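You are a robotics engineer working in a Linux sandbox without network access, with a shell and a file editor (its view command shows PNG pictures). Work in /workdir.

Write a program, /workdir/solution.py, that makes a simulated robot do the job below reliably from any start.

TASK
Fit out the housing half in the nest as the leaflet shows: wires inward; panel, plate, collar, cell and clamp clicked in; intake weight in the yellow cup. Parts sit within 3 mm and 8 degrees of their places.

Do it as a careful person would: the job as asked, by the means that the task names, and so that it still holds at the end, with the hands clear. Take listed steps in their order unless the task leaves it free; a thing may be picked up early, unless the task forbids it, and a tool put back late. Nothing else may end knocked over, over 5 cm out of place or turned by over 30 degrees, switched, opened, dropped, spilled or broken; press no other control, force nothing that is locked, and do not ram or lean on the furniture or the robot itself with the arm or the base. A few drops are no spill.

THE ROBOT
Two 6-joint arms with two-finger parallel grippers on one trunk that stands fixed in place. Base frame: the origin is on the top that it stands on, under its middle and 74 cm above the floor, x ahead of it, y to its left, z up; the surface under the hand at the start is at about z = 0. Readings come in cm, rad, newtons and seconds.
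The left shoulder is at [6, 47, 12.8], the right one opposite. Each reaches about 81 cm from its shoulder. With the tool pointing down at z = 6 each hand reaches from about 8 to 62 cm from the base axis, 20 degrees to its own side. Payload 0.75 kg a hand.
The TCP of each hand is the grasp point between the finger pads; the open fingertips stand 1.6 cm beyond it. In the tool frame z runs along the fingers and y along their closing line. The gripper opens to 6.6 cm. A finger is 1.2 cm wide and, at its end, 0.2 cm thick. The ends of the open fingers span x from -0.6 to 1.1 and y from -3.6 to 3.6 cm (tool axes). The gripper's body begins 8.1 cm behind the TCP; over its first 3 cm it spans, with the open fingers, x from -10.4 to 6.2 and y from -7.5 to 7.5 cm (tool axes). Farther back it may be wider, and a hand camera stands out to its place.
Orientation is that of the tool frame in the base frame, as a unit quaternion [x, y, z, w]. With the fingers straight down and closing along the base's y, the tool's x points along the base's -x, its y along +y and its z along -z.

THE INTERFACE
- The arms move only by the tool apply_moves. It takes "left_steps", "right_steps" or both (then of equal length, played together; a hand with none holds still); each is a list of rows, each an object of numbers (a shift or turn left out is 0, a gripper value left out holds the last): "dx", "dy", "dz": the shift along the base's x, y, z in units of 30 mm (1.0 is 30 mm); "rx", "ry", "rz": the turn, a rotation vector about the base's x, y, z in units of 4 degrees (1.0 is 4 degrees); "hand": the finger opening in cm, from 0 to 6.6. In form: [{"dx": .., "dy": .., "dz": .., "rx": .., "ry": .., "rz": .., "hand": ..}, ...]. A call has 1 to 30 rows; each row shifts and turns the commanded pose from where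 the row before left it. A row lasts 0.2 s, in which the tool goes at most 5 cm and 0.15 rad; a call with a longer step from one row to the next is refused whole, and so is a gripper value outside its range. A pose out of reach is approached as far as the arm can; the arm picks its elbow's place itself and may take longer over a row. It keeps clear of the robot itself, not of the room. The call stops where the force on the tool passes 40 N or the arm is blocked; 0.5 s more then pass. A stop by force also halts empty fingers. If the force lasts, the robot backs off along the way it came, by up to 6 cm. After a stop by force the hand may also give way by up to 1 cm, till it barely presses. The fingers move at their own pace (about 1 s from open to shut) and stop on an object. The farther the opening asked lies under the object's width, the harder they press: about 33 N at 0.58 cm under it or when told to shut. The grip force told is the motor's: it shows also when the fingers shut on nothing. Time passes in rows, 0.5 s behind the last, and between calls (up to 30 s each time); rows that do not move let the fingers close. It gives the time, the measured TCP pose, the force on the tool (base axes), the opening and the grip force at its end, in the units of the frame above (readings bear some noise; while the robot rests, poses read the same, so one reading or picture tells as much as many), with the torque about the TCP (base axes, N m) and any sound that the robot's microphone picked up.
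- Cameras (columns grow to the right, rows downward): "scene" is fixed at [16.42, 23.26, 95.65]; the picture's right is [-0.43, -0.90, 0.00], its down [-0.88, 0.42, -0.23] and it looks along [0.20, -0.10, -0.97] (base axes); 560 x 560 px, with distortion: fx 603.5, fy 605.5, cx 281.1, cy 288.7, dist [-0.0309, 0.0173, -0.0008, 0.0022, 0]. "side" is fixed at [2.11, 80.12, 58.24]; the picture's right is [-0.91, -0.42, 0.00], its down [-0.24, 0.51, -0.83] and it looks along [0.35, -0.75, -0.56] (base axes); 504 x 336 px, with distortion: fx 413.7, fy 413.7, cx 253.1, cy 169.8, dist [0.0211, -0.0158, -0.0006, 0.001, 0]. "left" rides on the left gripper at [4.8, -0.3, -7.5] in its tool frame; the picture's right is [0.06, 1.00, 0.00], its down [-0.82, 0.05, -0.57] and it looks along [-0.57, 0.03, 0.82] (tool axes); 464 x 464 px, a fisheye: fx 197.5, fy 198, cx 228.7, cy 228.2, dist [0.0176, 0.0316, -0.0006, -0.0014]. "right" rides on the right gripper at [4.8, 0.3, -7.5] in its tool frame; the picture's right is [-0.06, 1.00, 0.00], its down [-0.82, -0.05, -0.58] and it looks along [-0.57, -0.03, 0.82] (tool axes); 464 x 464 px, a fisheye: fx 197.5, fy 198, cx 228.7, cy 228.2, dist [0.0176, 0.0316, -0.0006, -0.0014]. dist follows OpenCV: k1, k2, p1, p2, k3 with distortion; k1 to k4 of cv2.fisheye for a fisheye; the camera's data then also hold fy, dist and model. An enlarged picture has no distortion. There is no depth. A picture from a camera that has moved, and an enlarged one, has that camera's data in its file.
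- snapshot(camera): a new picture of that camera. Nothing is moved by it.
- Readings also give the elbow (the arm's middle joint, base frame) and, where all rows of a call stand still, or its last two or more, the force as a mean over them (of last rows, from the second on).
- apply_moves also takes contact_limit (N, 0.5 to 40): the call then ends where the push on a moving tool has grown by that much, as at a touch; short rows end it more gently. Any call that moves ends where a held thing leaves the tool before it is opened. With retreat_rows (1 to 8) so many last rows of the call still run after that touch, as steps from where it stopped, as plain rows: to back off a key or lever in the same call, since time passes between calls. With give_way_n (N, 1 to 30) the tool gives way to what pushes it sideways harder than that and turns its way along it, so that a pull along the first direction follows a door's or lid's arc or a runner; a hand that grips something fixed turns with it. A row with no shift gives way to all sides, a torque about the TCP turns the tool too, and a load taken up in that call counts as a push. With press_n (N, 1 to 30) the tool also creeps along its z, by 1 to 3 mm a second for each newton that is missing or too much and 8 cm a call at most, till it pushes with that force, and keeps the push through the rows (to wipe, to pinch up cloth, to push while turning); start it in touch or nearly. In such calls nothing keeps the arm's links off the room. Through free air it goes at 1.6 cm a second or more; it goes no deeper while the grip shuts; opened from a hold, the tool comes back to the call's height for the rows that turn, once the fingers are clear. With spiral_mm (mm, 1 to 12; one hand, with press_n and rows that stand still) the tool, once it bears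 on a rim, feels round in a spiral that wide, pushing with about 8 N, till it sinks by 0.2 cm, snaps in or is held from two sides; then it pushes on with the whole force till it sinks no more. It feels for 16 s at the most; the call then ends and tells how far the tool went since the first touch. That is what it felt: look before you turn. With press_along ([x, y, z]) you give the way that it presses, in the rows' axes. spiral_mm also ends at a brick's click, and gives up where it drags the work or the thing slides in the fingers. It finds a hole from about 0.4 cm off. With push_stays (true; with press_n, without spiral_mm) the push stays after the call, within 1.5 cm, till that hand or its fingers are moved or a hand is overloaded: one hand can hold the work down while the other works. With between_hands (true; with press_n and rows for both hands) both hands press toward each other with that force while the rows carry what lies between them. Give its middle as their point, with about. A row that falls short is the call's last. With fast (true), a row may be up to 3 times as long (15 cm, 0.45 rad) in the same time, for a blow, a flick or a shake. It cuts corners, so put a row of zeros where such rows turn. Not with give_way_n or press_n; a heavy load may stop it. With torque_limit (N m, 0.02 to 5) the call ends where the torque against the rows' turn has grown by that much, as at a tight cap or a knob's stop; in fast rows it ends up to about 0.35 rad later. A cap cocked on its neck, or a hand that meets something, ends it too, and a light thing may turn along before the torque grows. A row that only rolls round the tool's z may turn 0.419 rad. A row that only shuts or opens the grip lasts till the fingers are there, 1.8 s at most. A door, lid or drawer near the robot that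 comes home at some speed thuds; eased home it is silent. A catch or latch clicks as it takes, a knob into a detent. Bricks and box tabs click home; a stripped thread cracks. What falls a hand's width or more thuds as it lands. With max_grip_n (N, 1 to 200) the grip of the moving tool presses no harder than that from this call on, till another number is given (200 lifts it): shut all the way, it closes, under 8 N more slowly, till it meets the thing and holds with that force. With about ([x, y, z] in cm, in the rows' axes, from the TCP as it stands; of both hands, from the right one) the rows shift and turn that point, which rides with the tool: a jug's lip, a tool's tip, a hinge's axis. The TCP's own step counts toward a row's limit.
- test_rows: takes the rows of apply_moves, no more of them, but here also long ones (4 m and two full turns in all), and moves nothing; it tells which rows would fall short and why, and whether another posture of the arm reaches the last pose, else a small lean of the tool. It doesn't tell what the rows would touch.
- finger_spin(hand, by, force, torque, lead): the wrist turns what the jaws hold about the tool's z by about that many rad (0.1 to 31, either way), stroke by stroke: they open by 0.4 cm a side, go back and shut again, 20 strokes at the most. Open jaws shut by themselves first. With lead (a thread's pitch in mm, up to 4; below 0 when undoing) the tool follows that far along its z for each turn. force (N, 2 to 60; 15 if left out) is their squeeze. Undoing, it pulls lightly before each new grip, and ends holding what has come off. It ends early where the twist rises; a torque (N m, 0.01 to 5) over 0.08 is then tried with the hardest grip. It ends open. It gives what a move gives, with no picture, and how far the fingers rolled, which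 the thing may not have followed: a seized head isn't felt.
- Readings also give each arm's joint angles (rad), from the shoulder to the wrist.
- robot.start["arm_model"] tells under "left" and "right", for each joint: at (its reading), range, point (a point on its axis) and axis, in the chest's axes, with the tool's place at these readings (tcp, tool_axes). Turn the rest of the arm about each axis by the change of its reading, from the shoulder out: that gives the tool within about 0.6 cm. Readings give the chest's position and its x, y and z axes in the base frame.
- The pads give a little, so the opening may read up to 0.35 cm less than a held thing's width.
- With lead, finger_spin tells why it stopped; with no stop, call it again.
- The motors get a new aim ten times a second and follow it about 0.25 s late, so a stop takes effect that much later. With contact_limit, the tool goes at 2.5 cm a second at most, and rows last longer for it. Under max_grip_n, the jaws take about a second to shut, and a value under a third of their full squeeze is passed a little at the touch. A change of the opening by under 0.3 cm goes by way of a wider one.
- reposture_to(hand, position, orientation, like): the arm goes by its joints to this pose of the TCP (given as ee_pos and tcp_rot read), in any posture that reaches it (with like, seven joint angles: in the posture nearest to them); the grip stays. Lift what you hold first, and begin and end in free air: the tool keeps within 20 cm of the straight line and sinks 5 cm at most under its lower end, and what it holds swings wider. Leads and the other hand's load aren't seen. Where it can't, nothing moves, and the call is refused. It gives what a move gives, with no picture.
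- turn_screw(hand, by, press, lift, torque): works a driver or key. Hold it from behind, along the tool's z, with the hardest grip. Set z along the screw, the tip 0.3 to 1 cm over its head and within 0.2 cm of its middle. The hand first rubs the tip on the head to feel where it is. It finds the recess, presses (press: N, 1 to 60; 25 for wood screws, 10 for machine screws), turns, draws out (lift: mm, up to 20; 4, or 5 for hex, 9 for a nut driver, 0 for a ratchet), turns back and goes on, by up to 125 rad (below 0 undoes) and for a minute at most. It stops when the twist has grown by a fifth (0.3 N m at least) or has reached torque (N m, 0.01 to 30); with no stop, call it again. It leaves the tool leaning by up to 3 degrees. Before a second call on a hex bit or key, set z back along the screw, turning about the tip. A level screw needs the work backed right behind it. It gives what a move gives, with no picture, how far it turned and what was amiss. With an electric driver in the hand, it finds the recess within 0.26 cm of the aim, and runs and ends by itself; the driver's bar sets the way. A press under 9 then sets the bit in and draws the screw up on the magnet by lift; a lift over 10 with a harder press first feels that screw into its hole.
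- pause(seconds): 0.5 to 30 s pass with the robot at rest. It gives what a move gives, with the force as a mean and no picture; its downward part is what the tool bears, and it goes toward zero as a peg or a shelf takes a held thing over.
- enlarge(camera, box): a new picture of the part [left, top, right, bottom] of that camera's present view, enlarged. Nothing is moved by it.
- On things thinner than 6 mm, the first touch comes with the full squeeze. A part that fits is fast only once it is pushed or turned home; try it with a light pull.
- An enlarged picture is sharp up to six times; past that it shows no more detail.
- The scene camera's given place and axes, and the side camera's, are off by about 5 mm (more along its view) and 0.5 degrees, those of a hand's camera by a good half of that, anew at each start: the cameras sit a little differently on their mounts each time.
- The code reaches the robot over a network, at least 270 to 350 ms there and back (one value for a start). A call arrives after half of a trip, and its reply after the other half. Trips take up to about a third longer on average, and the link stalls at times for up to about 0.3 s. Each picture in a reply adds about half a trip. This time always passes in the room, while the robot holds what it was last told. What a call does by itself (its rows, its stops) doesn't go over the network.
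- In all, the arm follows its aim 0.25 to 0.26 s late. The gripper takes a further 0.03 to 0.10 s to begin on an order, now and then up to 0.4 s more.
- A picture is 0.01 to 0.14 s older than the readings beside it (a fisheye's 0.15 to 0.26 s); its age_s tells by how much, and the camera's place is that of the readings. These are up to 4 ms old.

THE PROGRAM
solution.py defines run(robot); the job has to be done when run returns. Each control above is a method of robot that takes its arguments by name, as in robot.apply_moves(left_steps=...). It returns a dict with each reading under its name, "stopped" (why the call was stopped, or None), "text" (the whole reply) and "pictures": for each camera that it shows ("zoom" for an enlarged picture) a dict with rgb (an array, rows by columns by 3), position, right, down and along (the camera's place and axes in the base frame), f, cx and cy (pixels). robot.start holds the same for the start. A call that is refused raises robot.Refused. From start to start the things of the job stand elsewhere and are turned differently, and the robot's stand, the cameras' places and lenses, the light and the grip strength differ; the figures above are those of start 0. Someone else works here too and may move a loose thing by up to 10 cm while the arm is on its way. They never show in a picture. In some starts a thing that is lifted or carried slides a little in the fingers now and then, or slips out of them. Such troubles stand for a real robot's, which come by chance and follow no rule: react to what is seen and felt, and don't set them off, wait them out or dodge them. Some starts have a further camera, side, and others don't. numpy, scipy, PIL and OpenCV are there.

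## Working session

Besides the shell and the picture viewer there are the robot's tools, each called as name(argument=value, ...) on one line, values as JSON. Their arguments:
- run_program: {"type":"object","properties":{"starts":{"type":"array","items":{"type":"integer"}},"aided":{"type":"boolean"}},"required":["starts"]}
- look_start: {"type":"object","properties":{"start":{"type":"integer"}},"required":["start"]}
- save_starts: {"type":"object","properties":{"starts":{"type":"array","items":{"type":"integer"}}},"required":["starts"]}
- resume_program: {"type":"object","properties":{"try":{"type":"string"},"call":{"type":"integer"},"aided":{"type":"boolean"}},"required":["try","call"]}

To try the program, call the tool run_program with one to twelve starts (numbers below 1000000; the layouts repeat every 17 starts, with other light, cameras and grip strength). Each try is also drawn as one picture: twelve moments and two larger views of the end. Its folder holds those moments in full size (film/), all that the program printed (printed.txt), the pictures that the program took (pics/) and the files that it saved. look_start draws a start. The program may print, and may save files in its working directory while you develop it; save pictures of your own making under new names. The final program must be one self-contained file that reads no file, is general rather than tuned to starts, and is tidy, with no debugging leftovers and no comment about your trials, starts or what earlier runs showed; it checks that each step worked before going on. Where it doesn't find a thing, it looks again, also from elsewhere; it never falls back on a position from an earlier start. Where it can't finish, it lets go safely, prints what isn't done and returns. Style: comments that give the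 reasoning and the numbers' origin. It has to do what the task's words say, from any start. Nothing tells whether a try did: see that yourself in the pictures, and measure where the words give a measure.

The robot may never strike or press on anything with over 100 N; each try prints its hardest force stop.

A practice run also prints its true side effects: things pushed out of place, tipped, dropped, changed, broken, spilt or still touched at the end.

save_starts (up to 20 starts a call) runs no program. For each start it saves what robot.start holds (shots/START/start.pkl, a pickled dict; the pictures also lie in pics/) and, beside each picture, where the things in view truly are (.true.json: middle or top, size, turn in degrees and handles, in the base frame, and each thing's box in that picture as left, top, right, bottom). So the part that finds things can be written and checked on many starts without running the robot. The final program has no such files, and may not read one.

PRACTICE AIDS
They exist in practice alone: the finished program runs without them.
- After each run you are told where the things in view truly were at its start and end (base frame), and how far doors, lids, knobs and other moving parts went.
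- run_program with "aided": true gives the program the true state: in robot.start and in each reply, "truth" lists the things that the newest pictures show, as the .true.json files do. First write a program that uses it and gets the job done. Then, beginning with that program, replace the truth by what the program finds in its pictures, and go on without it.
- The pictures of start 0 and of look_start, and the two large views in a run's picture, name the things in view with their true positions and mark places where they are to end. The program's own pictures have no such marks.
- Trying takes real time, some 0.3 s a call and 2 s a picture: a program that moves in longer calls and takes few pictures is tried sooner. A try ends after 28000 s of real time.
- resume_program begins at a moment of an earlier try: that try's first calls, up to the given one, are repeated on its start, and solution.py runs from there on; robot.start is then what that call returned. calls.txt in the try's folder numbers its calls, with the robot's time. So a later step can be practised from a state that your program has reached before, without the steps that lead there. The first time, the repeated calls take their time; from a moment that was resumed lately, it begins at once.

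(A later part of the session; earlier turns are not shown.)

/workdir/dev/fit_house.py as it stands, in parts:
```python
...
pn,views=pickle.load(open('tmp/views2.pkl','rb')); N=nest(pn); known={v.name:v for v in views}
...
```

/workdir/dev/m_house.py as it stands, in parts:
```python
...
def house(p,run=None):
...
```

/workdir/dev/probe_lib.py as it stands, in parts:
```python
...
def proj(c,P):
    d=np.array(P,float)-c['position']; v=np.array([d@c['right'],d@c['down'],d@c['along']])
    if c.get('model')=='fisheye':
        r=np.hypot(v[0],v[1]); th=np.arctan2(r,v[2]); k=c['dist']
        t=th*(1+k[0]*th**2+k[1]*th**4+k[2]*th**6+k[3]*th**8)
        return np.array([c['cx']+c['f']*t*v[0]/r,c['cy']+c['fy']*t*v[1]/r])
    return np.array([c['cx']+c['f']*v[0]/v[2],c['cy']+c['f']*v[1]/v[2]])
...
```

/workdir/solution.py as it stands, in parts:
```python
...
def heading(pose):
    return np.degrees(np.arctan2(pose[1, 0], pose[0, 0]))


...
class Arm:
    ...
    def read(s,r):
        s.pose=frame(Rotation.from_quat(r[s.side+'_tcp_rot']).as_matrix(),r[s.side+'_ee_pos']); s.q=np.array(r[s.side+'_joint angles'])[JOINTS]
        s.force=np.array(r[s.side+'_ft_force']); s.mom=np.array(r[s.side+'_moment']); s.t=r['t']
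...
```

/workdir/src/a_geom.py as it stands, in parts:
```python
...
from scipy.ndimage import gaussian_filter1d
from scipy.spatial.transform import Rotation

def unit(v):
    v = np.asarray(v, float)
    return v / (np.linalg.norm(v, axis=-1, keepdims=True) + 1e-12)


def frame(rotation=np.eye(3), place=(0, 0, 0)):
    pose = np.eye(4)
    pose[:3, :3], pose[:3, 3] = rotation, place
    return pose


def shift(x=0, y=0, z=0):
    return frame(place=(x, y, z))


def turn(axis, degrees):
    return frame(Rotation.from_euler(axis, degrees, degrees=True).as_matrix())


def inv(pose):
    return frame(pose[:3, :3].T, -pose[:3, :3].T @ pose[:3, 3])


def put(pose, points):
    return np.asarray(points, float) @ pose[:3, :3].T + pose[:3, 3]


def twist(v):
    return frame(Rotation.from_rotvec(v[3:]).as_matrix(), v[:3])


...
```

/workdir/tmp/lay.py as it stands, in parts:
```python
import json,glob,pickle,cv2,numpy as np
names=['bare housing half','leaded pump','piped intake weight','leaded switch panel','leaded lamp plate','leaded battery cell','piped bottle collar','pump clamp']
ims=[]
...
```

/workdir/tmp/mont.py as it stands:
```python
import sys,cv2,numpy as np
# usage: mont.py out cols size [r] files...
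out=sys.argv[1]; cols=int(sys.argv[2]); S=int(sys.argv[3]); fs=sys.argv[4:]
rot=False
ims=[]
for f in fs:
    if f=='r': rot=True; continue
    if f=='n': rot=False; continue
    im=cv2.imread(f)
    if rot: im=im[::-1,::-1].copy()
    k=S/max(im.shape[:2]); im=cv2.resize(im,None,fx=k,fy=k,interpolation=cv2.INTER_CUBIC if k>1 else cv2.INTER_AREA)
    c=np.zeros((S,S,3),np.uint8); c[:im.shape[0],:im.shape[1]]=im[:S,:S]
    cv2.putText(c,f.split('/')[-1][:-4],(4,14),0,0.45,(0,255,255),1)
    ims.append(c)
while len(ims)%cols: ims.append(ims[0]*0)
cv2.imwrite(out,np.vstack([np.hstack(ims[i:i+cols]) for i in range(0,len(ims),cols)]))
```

```bash
cd /workdir; df -h . | tail -1
sed -i 's/^from scipy.spatial.transform import Rotation/from scipy.spatial import ConvexHull\nfrom scipy.spatial.transform import Rotation/' src/a_geom.py
cat > src/b_vision.py <<'E'


# ---------------------------------------------------------------- seeing
# A thing is found by laying the edges of its model over the pictures. Each edge names the mix of
# red, green and blue that is greater on its inner side than on its outer side.
TINTS = dict(blue=(-1, 0, 1), brown=(1, -.5, -.5), yellow=(0, 1, -1), white=(0, 1, 0),
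             purple=(0, -1, 1), dark=(-.5, -.5, 0))
Edges = namedtuple('Edges', 'points outward normals tints')
Match = namedtuple('Match', 'pose share count move spread')


class View:
    """A picture with its lens and the pose of its camera."""

    def __init__(self, picture):
        self.rgb = picture['rgb']
        self.focal = np.array([picture['f'], picture.get('fy', picture['f'])])
        self.centre = np.array([picture['cx'], picture['cy']])
        self.dist = picture.get('dist')
        self.fisheye = picture.get('model') == 'fisheye'
        u, _, v = np.linalg.svd(np.column_stack([picture[k] for k in ('right', 'down', 'along')]))
        self.told = self.pose = frame(u @ v, picture['position'])
        self.channels = {}

    def channel(self, tint):
        if tint not in self.channels:
            self.channels[tint] = self.rgb.astype(np.float32) @ np.float32(TINTS[tint])
        return self.channels[tint]

    def project(self, points):
        seen, k = put(inv(self.pose), points), self.dist
        if self.fisheye:
            radius = np.hypot(seen[..., 0], seen[..., 1]) + 1e-9
            angle = np.arctan2(radius, seen[..., 2])
            flat = seen[..., :2] * (angle * np.polyval([*k[3::-1], 1], angle ** 2) / radius)[..., None]
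        else:
            flat = seen[..., :2] / np.maximum(seen[..., 2:], 1e-2)
            if k is not None:
                x, y = flat[..., 0], flat[..., 1]
                r2 = x * x + y * y
                gain = np.polyval([k[4], k[1], k[0], 1], r2)
                flat = np.stack([x * gain + 2 * k[2] * x * y + k[3] * (r2 + 2 * x * x),
                                 y * gain + 2 * k[3] * x * y + k[2] * (r2 + 2 * y * y)], -1)
        return flat * self.focal + self.centre

    def shows(self, pixels):
        inside = ((pixels > 4) & (pixels < np.array(self.rgb.shape[1::-1]) - 5)).all(-1)
        # A fisheye's picture is a disc that just fits the frame.
        return inside & (not self.fisheye or np.linalg.norm(pixels - self.centre, axis=-1) < .475 * len(self.rgb))

    def scale(self, points):
        """Pixels for a centimetre at these points."""
        return self.focal[0] / np.median(np.linalg.norm(np.atleast_2d(points) - self.pose[:3, 3], axis=1))


def sample(image, pixels):
    pixels = pixels.astype(np.float32)
    return cv2.remap(image, pixels[..., 0], pixels[..., 1], cv2.INTER_LINEAR, borderMode=cv2.BORDER_REPLICATE)


def along_path(path, spacing, least):
    """Evenly spread points on a path, and its direction at each."""
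    legs = np.diff(path, axis=0)
    run = np.r_[0, np.cumsum(np.linalg.norm(legs, axis=1))]
    count = max(int(run[-1] / spacing), least)
    at = (np.arange(count) + .5) * run[-1] / count
    leg = np.searchsorted(run, at) - 1
    ahead = unit(legs[leg])
    return path[leg] + ahead * (at - run[leg])[:, None], ahead


class Body:
    """A convex piece. It hides what is behind it; with a tint, its outline is an edge where `keep` says so."""

    def __init__(self, corners, tint=None, keep=None):
        self.corners, self.tint, self.keep = np.asarray(corners, float), tint, keep
        self.planes = np.unique(ConvexHull(self.corners).equations.round(5), axis=0)
        self.middle = self.corners.mean(0)

    def edge(self, eye, spacing):
        rays = self.corners - eye
        ahead = unit(self.middle - eye)
        across = np.linalg.svd(ahead[None])[2][1:]
        flat = rays @ across.T / np.maximum(rays @ ahead, 1e-2)[:, None]
        rim = cv2.convexHull(np.float32(1000 * flat), returnPoints=False)[:, 0]
        points, tangent = along_path(self.corners[np.r_[rim, rim[0]]], spacing, 8)
        outward = unit(np.cross(tangent, points - eye))
        outward *= np.sign(((points - self.middle) * outward).sum(1))[:, None]
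        return points, tangent, outward, self.keep(points) if self.keep else np.ones(len(points), bool)

    def crossed(self, points, eye, margin, first):
        """Which lines of sight pass through the body, from `first` cm in front of their point on."""
        height = points @ self.planes[:, :3].T + self.planes[:, 3] - margin
        slope = unit(eye - points) @ self.planes[:, :3].T + 1e-9
        meet = -height / slope
        enter = np.where(slope < 0, meet, first).max(1)
        leave = np.where(slope > 0, meet, np.inf).min(1)
        return (enter < leave) & (enter < np.linalg.norm(eye - points, axis=1))


class Line:
    """The edge of a flat top that faces `up`, with the drop on its right. It counts only where it
    faces away from the eye: on the near side, top and flank have the same colour."""

    def __init__(self, corners, tint, up=(0, 0, 1)):
        self.corners, self.tint, self.up = np.asarray(corners, float), tint, up

    def edge(self, eye, spacing):
        points, tangent = along_path(self.corners, spacing, 2)
        side, sight = unit(np.cross(tangent, self.up)), unit(points - eye)
        outward = unit(np.cross(tangent, sight))
        outward *= np.sign(((side + self.up) * outward).sum(1))[:, None]
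        return points, tangent, outward, ((side * sight).sum(1) > -.03) & (sight @ self.up < 0)


def edges_of(view, things, hiders, spacing):
    """The edges that a view should show of `things`. These and `hiders` are lists of (model, pose)."""
    eye, found = view.pose[:3, 3], []
    for model, pose in things:
        local_eye = put(inv(pose), eye)
        for piece in model:
            if piece.tint:
                points, tangent, outward, keep = piece.edge(local_eye, spacing)
                found.append((put(pose, points[keep]), tangent[keep] @ pose[:3, :3].T, outward[keep] @ pose[:3, :3].T,
                              np.full(keep.sum(), piece.tint, 'U6'), np.full(keep.sum(), id(piece))))
    points, tangent, outward, tints, owner = map(np.concatenate, zip(*found))
    pixels = view.project(points)
    ahead = view.project(points + .01 * tangent) - pixels
    normals = unit(ahead[:, ::-1] * [1, -1])
    normals *= np.sign((normals * (view.project(points + .01 * outward) - pixels)).sum(1))[:, None]
    # An edge seen nearly end-on has no clear direction in the picture.
    keep = view.shows(pixels) & (np.abs((unit(points - eye) * tangent).sum(1)) < .97)
    for model, pose in [*things, *hiders]:
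        local, local_eye = put(inv(pose), points), put(inv(pose), eye)
        own = np.isin(owner, [id(piece) for piece in model])
        for body in model:
            if isinstance(body, Body):
                # Pieces of one colour melt into one outline, whichever is in front.
                melts = own & (tints == body.tint)
                for which, margin, first in ((melts, -.01, -9), (own & ~melts, -.01, .1), (~own, .08, .3)):
                    which = which & keep & (owner != id(body))
                    keep[which] = ~body.crossed(local[which], local_eye, margin, first)
    return Edges(points[keep], outward[keep], normals[keep], tints[keep])


def nearest_steps(view, edges, reach):
    """For each edge point, the best step in its tint within `reach` pixels across it, and a weight."""
    blur = max(1, reach / 6)
    across = np.arange(-reach - 3 * blur, reach + 3 * blur + .01, .5)
    pixels, normals = view.project(edges.points), edges.normals
    profile = np.zeros((len(pixels), len(across)), np.float32)
    for tint in set(edges.tints):
        own = edges.tints == tint
        line = pixels[own, None] + across[:, None] * normals[own, None]
        for aside in (-1.2, 0, 1.2):
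            profile[own] += sample(view.channel(tint), line + aside * normals[own, None, ::-1] * [1, -1]) / 3
    fall = -2 * gaussian_filter1d(profile, 2 * blur, axis=1, order=1)
    before, here, after = fall[:, :-2], fall[:, 1:-1], fall[:, 2:]
    peaks = (here > before) & (here >= after) & (np.abs(across[1:-1]) <= reach)
    score = np.where(peaks, here * np.exp(-.5 * (across[1:-1] / reach) ** 2), 0)
    best = np.arange(len(pixels)), score.argmax(1)
    curve = np.minimum(before[best] - 2 * here[best] + after[best], -1e-6)
    offset = across[1:-1][best[1]] + .5 * np.clip(.5 * (before[best] - after[best]) / curve, -1, 1)
    # The grain makes falls of up to about 2 grey levels a pixel.
    weight = np.clip((np.where(score[best] > 0, here[best], 0) * blur - 2) / 5, 0, 1)
    return pixels + normals * offset[:, None], weight


def moved(things, move):
    return [(model, move @ pose) for model, pose in things]


def search(view, things, hiders, pivot, moves, grain):
    """The best of many moves (twists in the frame `pivot`, about `grain` cm apart) of `things`, and its score."""
    edges = edges_of(view, things, hiders, 1.5 * grain)
    if len(edges.points) < 5:
        return np.zeros(6), 0
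    width = max(1, grain * view.scale(edges.points))
    turns = Rotation.from_rotvec(moves[:, 3:]).as_matrix()
    score, stride = np.zeros(len(moves)), len(edges.points) // 300 + 1
    for tint in set(edges.tints[::stride]):
        own = np.flatnonzero(edges.tints[::stride] == tint) * stride
        image = cv2.GaussianBlur(view.channel(tint), (0, 0), .5 * width)
        local = put(inv(pivot), edges.points[own])
        pixels = view.project(put(pivot, local @ turns.transpose(0, 2, 1) + moves[:, None, :3]))
        aside = .8 * width * edges.normals[own]
        # Clipped, so that many fair edges count for more than a few glaring ones.
        score += np.clip(sample(image, pixels - aside) - sample(image, pixels + aside), -25, 25).sum(1)
    return moves[score.argmax()], score.max() * stride / len(edges.points)


def lattice(spans, steps):
    """All twists within +-spans, at these steps."""
    axes = [np.arange(-round(span / step), round(span / step) + 1) * step for span, step in zip(spans, steps)]
    return np.stack(np.meshgrid(*axes), -1).reshape(-1, 6)


def fit(views, things, hiders, pivot, spread, reaches, move=np.zeros(6), spacing=.25):
    """Move `things` till their edges lie on those of the views. The move is a twist in the frame `pivot`
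    with the covariance `spread`; `reaches` are the ever shorter distances (cm) at which edges are sought."""
    stiffness, back = np.linalg.inv(spread), inv(pivot)
    for reach in reaches:
        now, marks = pivot @ twist(move) @ back, []
        for view in views:
            edges = edges_of(view, moved(things, now), hiders, spacing)
            if len(edges.points):
                scale = view.scale(edges.points)
                pixels = np.clip(reach * scale, 2, 30)
                marks.append((view, put(back @ inv(now), edges.points), edges.normals, scale, pixels,
                              *nearest_steps(view, edges, pixels)))
        if not marks:
            return Match(np.eye(4), 0, 0, np.zeros(6), spread)
        for _ in range(3):
            information, pull, agree = stiffness.copy(), stiffness @ move, []
            for view, points, normals, scale, pixels, hits, weight in marks:
                miss = np.array([((view.project(put(pivot @ twist(move + d), points)) - hits) * normals).sum(1)
                                 for d in 1e-4 * np.eye(7, 6, -1)])
                slope = (miss[1:] - miss[0]) / 1e-4
                # Edges are good to half a pixel, models to 0.2 mm; neighbours on an edge err together.
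                noise = max(np.hypot(.5, .02 * scale), pixels / 3)
                trust = .3 * weight / (1 + (miss[0] / noise) ** 2) ** 2 / noise ** 2
                information += slope * trust @ slope.T
                pull += slope @ (trust * miss[0])
                agree.append((weight > .2) & (np.abs(miss[0]) < np.hypot(1, .05 * scale)))
            move = move - np.linalg.solve(information, pull)
    agree = np.concatenate(agree)
    return Match(pivot @ twist(move) @ back, agree.mean(), agree.sum(), move, np.linalg.inv(information))


def spread_of(cm, degrees):
    return np.diag(np.r_[np.broadcast_to(cm, 3), np.radians(np.broadcast_to(degrees, 3))] ** 2)
E
sed -i '1i from collections import namedtuple\n' src/a_geom.py
cat > src/c_models.py <<'E'


# ---------------------------------------------------------------- the things
# All sizes are in cm, measured in close-up pictures. The nest's frame has its origin on the axis of
# the seated housing's barrel, at the height of its rim; y runs along the barrel toward the panel's
# slot and x away from the handle. Each part's own frame is turned like the nest's once it is seated.
TABLE, BOARD = -3, -2


def box(x0, x1, y0, y1, z0, z1):
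    return np.array([[x, y, z] for x in (x0, x1) for y in (y0, y1) for z in (z0, z1)], float)


def rings(axis, *levels, middle=(0, 0, 0), count=24):
    """Circles round an axis, one for each (place on the axis, radius)."""
    angle = np.arange(count) * 2 * np.pi / count
    circles = [np.column_stack([np.full(count, at), r * np.cos(angle), r * np.sin(angle)]) for at, r in levels]
    return np.roll(np.vstack(circles), axis, 1) + middle


def oval(y, wide, high, angles=np.arange(48) * 7.5):
    """The barrel's cross-section, a superellipse of power 2.5."""
    c, s = np.cos(np.radians(angles)), np.sin(np.radians(angles))
    r = (np.abs(c) ** 2.5 + np.abs(s) ** 2.5) ** -.4
    return np.column_stack([wide * r * c, np.full(len(r), y), high * r * s])


def rounded(corners, radii):
    """A polygon with its corners rounded."""
    corners, path = np.array(corners, float), []
    for i, (corner, radius) in enumerate(zip(corners, radii)):
        a, b = unit(corners[i - 1] - corner), unit(corners[(i + 1) % len(corners)] - corner)
        half = np.arccos(a @ b) / 2
        centre = corner + unit(a + b) * radius / np.sin(half)
        first, last = (corner + way * radius / np.tan(half) - centre for way in (a, b))
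        path += [centre + radius * unit((1 - t) * first + t * last) for t in np.linspace(0, 1, 8 if radius else 1)]
    return path


def wall(path, top=0., thick=.19):
    """Both edges of a thin wall's top."""
    line = np.column_stack([path, np.full(len(path), top)])
    legs = unit(np.diff(line, axis=0))
    aside = np.cross(unit(np.vstack([legs[:1], legs[1:] + legs[:-1], legs[-1:]])), [0, 0, thick / 2])
    return [Line(line + aside, 'white'), Line((line - aside)[::-1], 'white')]


def nest_model():
    # The blue stops are chamfered toward the housing: each has a foot and a narrower top.
    stops = [((3.2, 4.2, 4, 7), (.3, 0, 0, 0)), ((3.2, 4.2, -8, -5), (.3, 0, 0, 0)),
             ((-1.18, 1.18, 10.1, 11.16), (0, 0, .3, 0)), ((-1.18, 1.18, -11.16, -10.11), (0, 0, 0, -.3)),
             ((-4.18, -3.19, -3.58, -1.24), (0, -.3, 0, 0)), ((-16.08, -15.06, 4, 8), (0, -.3, 0, 0))]
    model = [Body(np.vstack([box(*foot, BOARD, -1.07), box(*np.add(foot, chamfer), -1, -.54)]), 'blue')
             for foot, chamfer in stops]
    model += [Body(box(*pad, BOARD, -1.48), 'blue') for pad in ((-5.96, -4.61, 6.44, 8.75), (-14.65, -13.71, 2.62, 8.77))]
    model += [Body(box(*side, BOARD, -1.16), 'yellow', lambda p: p[:, 1] < -12.6)
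              for side in ((-7.61, -7.24, -15.76, -12.4), (-4.73, -4.36, -15.76, -12.4), (-7.61, -4.36, -15.76, -15.39))]
    model += [Body(box(-7.55, -4.42, -15.7, -12.3, BOARD, -1.7), 'yellow', lambda p: p[:, 1] > 0)]
    model += [Body(rings(2, (BOARD, .36), (-1.72, .36), middle=(x, y, 0), count=12), 'white')
              for x in (-15.2, 3.31, 18.23) for y in (-15.81, 11.2)]
    return model + [Line([[x, y, BOARD] for x, y in BOARD_RIM + BOARD_RIM[:1]], 'brown')]


def housing_model():
    model = [Line([[3.276, -1.2, 0], [3.276, 7.96, 0]], 'white')]
    for x, y0, y1 in ((3.01, -10, -1.4), (3.01, 8.16, 9.6), (-3.01, -10, -7.3), (-3.01, -4.3, .1)):
        model += wall([[x, y0], [x, y1]])
    model += wall(HANDLE) + wall(HANDLE_HOLE + HANDLE_HOLE[:1])
    for side in (-1, 1):
        model += wall([[side * 1.43, -2.17], [side * 1.43, 4.52]], -.29, .12)           # the pump's box
        model += wall([[-3.4, -5.72 + side * 1.31], [-1.85, -5.72 + side * 1.31]], 0, .1)  # the collar's seat
    model += wall([[-12.68, 6.1], [-12.68, 9.1]], -.4, .1) + wall([[-7.1, 5.9], [-7.1, 8.8]], -.4, .1)
    model += wall([[-12.6, 7.14], [-7.2, 7.14]], -.625, .1)                             # the cell's pocket
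    for y in (-9.929, -9.124, 9.024, 9.9):                                              # the ribs of both slots
        arc = oval(y, 2.8, 1.52, np.arange(202, 340, 7.5))
        model += [Line(arc - [0, .06, 0], 'white'), Line((arc + [0, .06, 0])[::-1], 'white')]
    holes = ((2.396, 8.625), (-2.39, 8.625), (2.242, -.32), (2.288, -8.5), (-2.297, -8.5), (-3.79, 7.177),
             (-3.596, 1.187), (-14.08, 8.273), (-13.782, 2.178))
    return model + [Body(rings(2, (-.2, .097), (-.19, .097), middle=(x, y, 0), count=10), 'dark') for x, y in holes]


def finger_model(gap):
    """The wedge of each finger in the tool's frame, and the linkage behind it, which only hides."""
    def finger(side, levels):
        return [[x, side * (gap / 2 + y), z] for z, xs, ys in levels for x in xs for y in ys]
    wedge = ((1.6, (.1, 1.1), (.01, .16)), (-3, (-.61, 2.04), (.01, 2.09)))
    linkage = ((-2.6, (-1, 2.1), (0, 3.2)), (-6.5, (-2, 2.9), (-.2, 5.5)))
    return [Body(finger(side, levels), tint, lambda p: p[:, 2] > -.8)
            for side in (-1, 1) for levels, tint in ((wedge, 'dark'), (linkage, None))]


BOARD_RIM = [(4.24, -16.76), (4.24, 12.17), (-16.12, 12.17), (-16.12, -16.76)]
HANDLE = rounded([[-3.2, 8.82], [-14.894, 9.583], [-14.894, 1.21], [-3.2, .322]], [0, .41, 2.72, 0])
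HANDLE_HOLE = rounded([[-4.209, 1.799], [-4.209, 5.658], [-13.562, 6.064], [-13.562, 2.203]], [1.23, 1.45, 1.14, 2.08])
MODELS = dict(
    nest=nest_model(),
    housing=housing_model(),
    cell=[Body(rings(0, (-2.52, .62), (-2.42, .715), (2.42, .715), (2.52, .62)), 'purple')],
    # The motor's steel mirrors what is round it, so only the white pump head has sure edges.
    pump=[Body(rings(1, (-1.9, 1.23), (4.1, 1.23)), 'white', lambda p: (p[:, 1] < 1) & (p[:, 1] > -1.7))],
    collar=[Body(rings(0, (-.85, 1.226), (.61, 1.226)), 'white'), Body(rings(0, (.61, 1.358), (.86, 1.358)), 'white')],
    clamp=[Body(np.vstack([box(-1.8, 1.8, -.8, .8, -.9, 1.4), box(-1.6, 1.6, -.8, .8, 1, 1.6)]), 'dark',
                lambda p: p[:, 2] > -.85)],
    weight=[Body(rings(1, *[(.75 * np.sin(a), .75 * np.cos(a)) for a in np.linspace(-1.4, 1.4, 9)], count=16), 'white',
                 lambda p: p[:, 1] < .3)],
    panel=[Body(np.vstack([oval(y, 2.82, 1.71) for y in (-.285, .285)]), 'white', lambda p: p[:, 2] > -1)],
    plate=[Body(np.vstack([oval(y, 2.82, 1.71) for y in (-.233, .233)]), 'white', lambda p: p[:, 2] > -1)])
# What the housing's shell hides of the nest: barrel, rear strut, front strut and the handle's end.
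SHELL = [Body(np.vstack([oval(y, 3.1, 2, np.arange(180, 361, 15)) for y in (-10, 9.9)])),
         Body(box(-15, -3, 5.8, 9.5, -1.6, 0)), Body(box(-13, -3, .4, 2.2, -1.2, 0)), Body(box(-15, -13.3, 2, 6, -1.4, 0))]
# The tray is screwed on beside the nest; its cradles hold the wired parts like this.
CRADLES = dict(cell=shift(6.21, 3.79, -.51) @ turn('z', -90), pump=shift(11.2), collar=shift(8.76, -5.8),
               weight=shift(5.19, -14.125, -1.255), panel=shift(11.24, 9.455, -.03), plate=shift(11.2, -9.49))
# The places that the leaflet shows, in the housing's frame (the weight's is in the nest's).
PLACES = dict(cell=shift(-9.9, 8.2, -.5), pump=shift(), collar=shift(-2.44, -5.76), clamp=shift(0, 1.3),
              weight=shift(-6, -14.1, -1), panel=shift(0, 9.46), plate=shift(0, -9.52))
E
grep -n "hf1" dev/fit_house.py dev/m_house.py | cut -c1-150; python3 -c "
import pickle,sys; sys.path.insert(0,'dev')
p=pickle.load(open('tmp/house.pkl','rb'))[0]; print({k:round(float(p[k]),3) for k in ('hf0','hf1','hb0','hb1','hx','rf','rb','ga','gb','gn')})"
```

```text
/dev/vda        252G  1.8G   80G   3% /
dev/m_house.py:2:H0=dict(r=3.0,t=.08,e0=-9.95,e1=9.85,hb0=8.82,hb1=9.45,hx=-14.77,hf0=.28,hf1=.92,rf=2.6,rb=.4,
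dev/m_house.py:28:    out+=rib(rounded([[-r-.2,p['hb0']],[p['hx'],p['hb1']],[p['hx'],p['hf1']+.15],[-r-.2,p['hf0']]],[0,p['rb'],p['rf'],0]),0,t)
{'hf0': 0.322, 'hf1': 0.911, 'hb0': 8.821, 'hb1': 9.583, 'hx': -14.894, 'rf': 2.717, 'rb': 0.409, 'ga': 2.799, 'gb': 1.522, 'gn': 2.46}
```

```bash
cd /workdir; sed -i 's/\[-14.894, 1.21\]/[-14.894, 1.06]/' src/c_models.py
python3 - <<'E'
s=open('src/b_vision.py').read()
s=s.replace("""TINTS = dict(blue=(-1, 0, 1), brown=(1, -.5, -.5), yellow=(0, 1, -1), white=(0, 1, 0),
             purple=(0, -1, 1), dark=(-.5, -.5, 0))""","""# White is the least of the three; black must also stand out from the dark green mat.
TINTS = dict(blue=(-1, 0, 1), brown=(1, -.5, -.5), yellow=(0, 1, -1), purple=(0, -1, 1), dark=(-.5, -.5, 0),
             black=(.75, -2.25, .75))""")
s=s.replace("""            self.channels[tint] = self.rgb.astype(np.float32) @ np.float32(TINTS[tint])""","""            rgb = self.rgb.astype(np.float32)
            self.channels[tint] = rgb.min(2) if tint == 'white' else rgb @ np.float32(TINTS[tint])""")
s+='''

def spots(view, tint, shape, height, area, cell, turns, most):
    """The likeliest level poses, best first, of a flat shape that stands out in a tint at this height.
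    `shape` lists polygons, each with 1 (solid) or 0 (a hole); `area` is (x0, x1, y0, y1)."""
    xs, ys = np.arange(area[0], area[1], cell), np.arange(area[2], area[3], cell)
    plan = np.stack(np.broadcast_arrays(xs[None], ys[:, None], height), -1)
    pixels = view.project(plan)
    blurred = cv2.GaussianBlur(view.channel(tint), (0, 0), .4 * cell * view.scale(plan[len(ys) // 2, len(xs) // 2]))
    image = sample(blurred, pixels)
    half = int(max(np.linalg.norm(polygon, axis=1).max() for polygon, _ in shape) / cell) + 5
    best, best_turn = np.full(image.shape, -np.inf), np.zeros(image.shape)
    for degrees in turns:
        mask = np.zeros((2 * half + 1,) * 2, np.uint8)
        for polygon, solid in shape:
            cv2.fillPoly(mask, [np.int32(16 * (np.array(polygon) @ turn('z', degrees)[:2, :2].T / cell + half))], solid, shift=4)
        band = cv2.dilate(mask, np.ones((7, 7), np.uint8)) - mask
        inner, outer = (cv2.filter2D(image, -1, np.float32(part / part.sum())) for part in (mask, band))
        # Contrast over the unevenness within and around: a stray bright thing then scores low.
        uneven = sum(cv2.filter2D(image ** 2, -1, np.float32(part / part.sum())) for part in (mask, band)) - inner ** 2 - outer ** 2
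        score = (inner - outer) / np.sqrt(np.maximum(uneven, 0) + 25)
        best_turn[score > best], best = degrees, np.maximum(score, best)
    best[~view.shows(pixels)] = -np.inf
    found = []
    for _ in range(most):
        row, column = np.unravel_index(best.argmax(), best.shape)
        found.append(shift(xs[column], ys[row], height) @ turn('z', best_turn[row, column]))
        best[np.hypot(xs - xs[column], (ys - ys[row])[:, None]) < .5 * half * cell] = -np.inf
    return found
'''
open('src/b_vision.py','w').write(s)
s=open('src/c_models.py').read()
s=s.replace("box(-1.6, 1.6, -.8, .8, 1, 1.6)]), 'dark',","box(-1.6, 1.6, -.8, .8, 1, 1.6)]), 'black',")
s+='''# Outlines from above, to spot things in a wide picture.
def rectangle(x0, x1, y0, y1):
    return [(x0, y0), (x1, y0), (x1, y1), (x0, y1)]


SHAPES = dict(nest=('brown', [(BOARD_RIM, 1)]),
              housing=('white', [(rectangle(-3.1, 3.1, -10, 9.9), 1), (HANDLE, 1), (HANDLE_HOLE, 0)]),
              clamp=('black', [(rectangle(-1.8, 1.8, -.8, .8), 1)]))
'''
open('src/c_models.py','w').write(s)
E
cat > build.py <<'E'
import sys,glob
src=''.join(open(f).read() for f in sorted(glob.glob('/workdir/src/*.py')))
open('/workdir/dev/lib.py','w').write(src)
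if len(sys.argv)>1: open('/workdir/solution.py','w').write(src+''.join('\n\n'+open(f).read() for f in sys.argv[1:] if f!='final'))
E
cat > dev/util.py <<'E'
import json,glob,pickle,time,sys,os
from lib import *
np.set_printoptions(precision=2,suppress=True,linewidth=200)
def load_pic(path):
    d=json.load(open(path[:-4]+'.json')); d['rgb']=cv2.imread(path)[:,:,::-1].copy(); return d
def overlay(view,things,hiders=(),S=1,spacing=.15):
    im=cv2.resize(view.rgb,None,fx=S,fy=S,interpolation=cv2.INTER_CUBIC)
    e=edges_of(view,things,hiders,spacing)
    for u in (view.project(e.points)+.5)*S-.5: cv2.circle(im,(int(round(u[0]*16)),int(round(u[1]*16))),9,(255,0,255),-1,cv2.LINE_AA,4)
    return im
def save(path,rgb): cv2.imwrite(path,np.ascontiguousarray(rgb[:,:,::-1]))
def montage(path,ims,cols,S=None):
    S=S or max(max(i.shape[:2]) for i in ims); out=[]
    for im in ims:
        k=S/max(im.shape[:2]); im=cv2.resize(im,None,fx=k,fy=k,interpolation=cv2.INTER_AREA if k<1 else cv2.INTER_CUBIC)
        c=np.zeros((S,S,3),np.uint8); c[:im.shape[0],:im.shape[1]]=im[:S,:S]; out.append(c)
    while len(out)%cols: out.append(out[0]*0)
    save(path,np.vstack([np.hstack(out[i:i+cols]) for i in range(0,len(out),cols)]))
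def show(T): return np.r_[T[:3,3],Rotation.from_matrix(T[:3,:3]).as_euler('xyz',degrees=True)].round(2)
E
python3 build.py; cat > tmp/t1.py <<'E'
import sys; sys.path.insert(0,'dev')
from util import *
for f in sorted(glob.glob('runs/00[357]*/pics/00[3-5]_scene.png')):
    s=int(f.split('start')[1].split('/')[0]); v=View(load_pic(f)); t=time.time()
    tr={o['name']:o for n in ('scene','left','side') if os.path.exists(f'shots/{s}/pics/000_{n}.true.json') for o in json.load(open(f'shots/{s}/pics/000_{n}.true.json'))}
    area=(5,60,-25,60)
    ms=[]
    for P in spots(v,*SHAPES['nest'],1,area,.5,range(0,360,5),1):
        for Q in (P,P@shift(-11.88,-4.59)@turn('z',180)):
            Q=Q@shift(z=2); m=fit([v],[(MODELS['nest'],Q)],[],Q,spread_of([1,1,.7],[.5,.5,3]),(1.2,.6,.3,.2),spacing=.4); ms.append((m.share,m.pose@Q))
    ms.sort(key=lambda m:-m[0]); N=ms[0][1]
    v.pose=inv(N)@v.told
    H=spots(v,*SHAPES['housing'],-1.5,(-30,25,-35,50),.4,range(0,360,5),1)[0]@shift(z=.5)
    m=fit([v],[(MODELS['housing'],H)],[],H,spread_of([1,1,.2],[1,2,3]),(.6,.3,.2),spacing=.4); Hh=shift(35.5,10,3)@m.pose@H
    C=spots(v,*SHAPES['clamp'],-1,(-30,25,-35,50),.2,range(0,180,15),5)
    c=np.array(tr['pump clamp']['centre'][:2])-[35.5,10]
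    print(s,np.round([m_[0] for m_ in ms],2),show(N),'H',round(m.share,2),(put(Hh,[-5.8,0,0])[:2]-tr['bare housing half']['centre'][:2]).round(1),round(heading(Hh)-90-tr['bare housing half']['yaw']),'C',np.round([np.linalg.norm(x[:2,3]-c) for x in C],1),round(time.time()-t,1))
E
python3 tmp/t1.py
```

```text
Traceback (most recent call last):
  File "/workdir/tmp/t1.py", line 5, in <module>
    tr={o['name']:o for n in ('scene','left','side') if os.path.exists(f'shots/{s}/pics/000_{n}.true.json') for o in json.load(open(f'shots/{s}/pics/000_{n}.true.json'))}
        ~^^^^^^^^
TypeError: string indices must be integers, not 'str'
```

```bash
cd /workdir; cat >> dev/util.py <<'E'
def truth_of(s):
    out={}
    for f in glob.glob(f'/workdir/shots/{s%17}/pics/*.true.json'):
        d=json.load(open(f)); d=d if isinstance(d,list) else d['things']
        out.update({o['name']:o for o in d})
    return out
E
sed -i 's/^    tr={o.*/    tr=truth_of(s)/' tmp/t1.py; python3 tmp/t1.py
```

```text
1 [0.96 0.4 ] [35.3   9.58  3.27 -0.2   0.31  0.05] H 0.66 [ 0.2 -0. ] 1 C [ 0.4 37.1 36.3 56.1 36. ] 3.5
0 [0.96 0.48] [34.85 11.04  2.71  0.51  0.13  0.08] H 0.7 [0.1 0. ] 0 C [ 0.3 60.5 41.2 33.6 43. ] 3.8
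16 [0.91 0.39] [35.77 10.49  2.68  0.31  0.06 -0.31] H 0.7 [ 0.1 -0.1] 0 C [59.9 36.1  0.9 21.1 48.8] 3.8
9 [0.96 0.42] [35.55 10.13  3.62 -0.07  0.11 -0.38] H 0.73 [ 0.2 -0. ] 0 C [ 0.1 18.2 47.7 42.8 26.7] 3.8
```

```bash
cd /workdir; ls runs/007_start2/pics | grep png | tr '\n' ' '; python3 tmp/mont.py tmp/m.png 4 400 runs/005_start{0,16,9}/pics/004_scene.png runs/003_start1/pics/004_scene.png runs/005_start{0,16,9}/pics/011_zoom.png runs/004_start4/pics/099_zoom.png
```

```text
000_left.png 000_right.png 000_scene.png 000_side.png 005_left.png 006_zoom.png 
```

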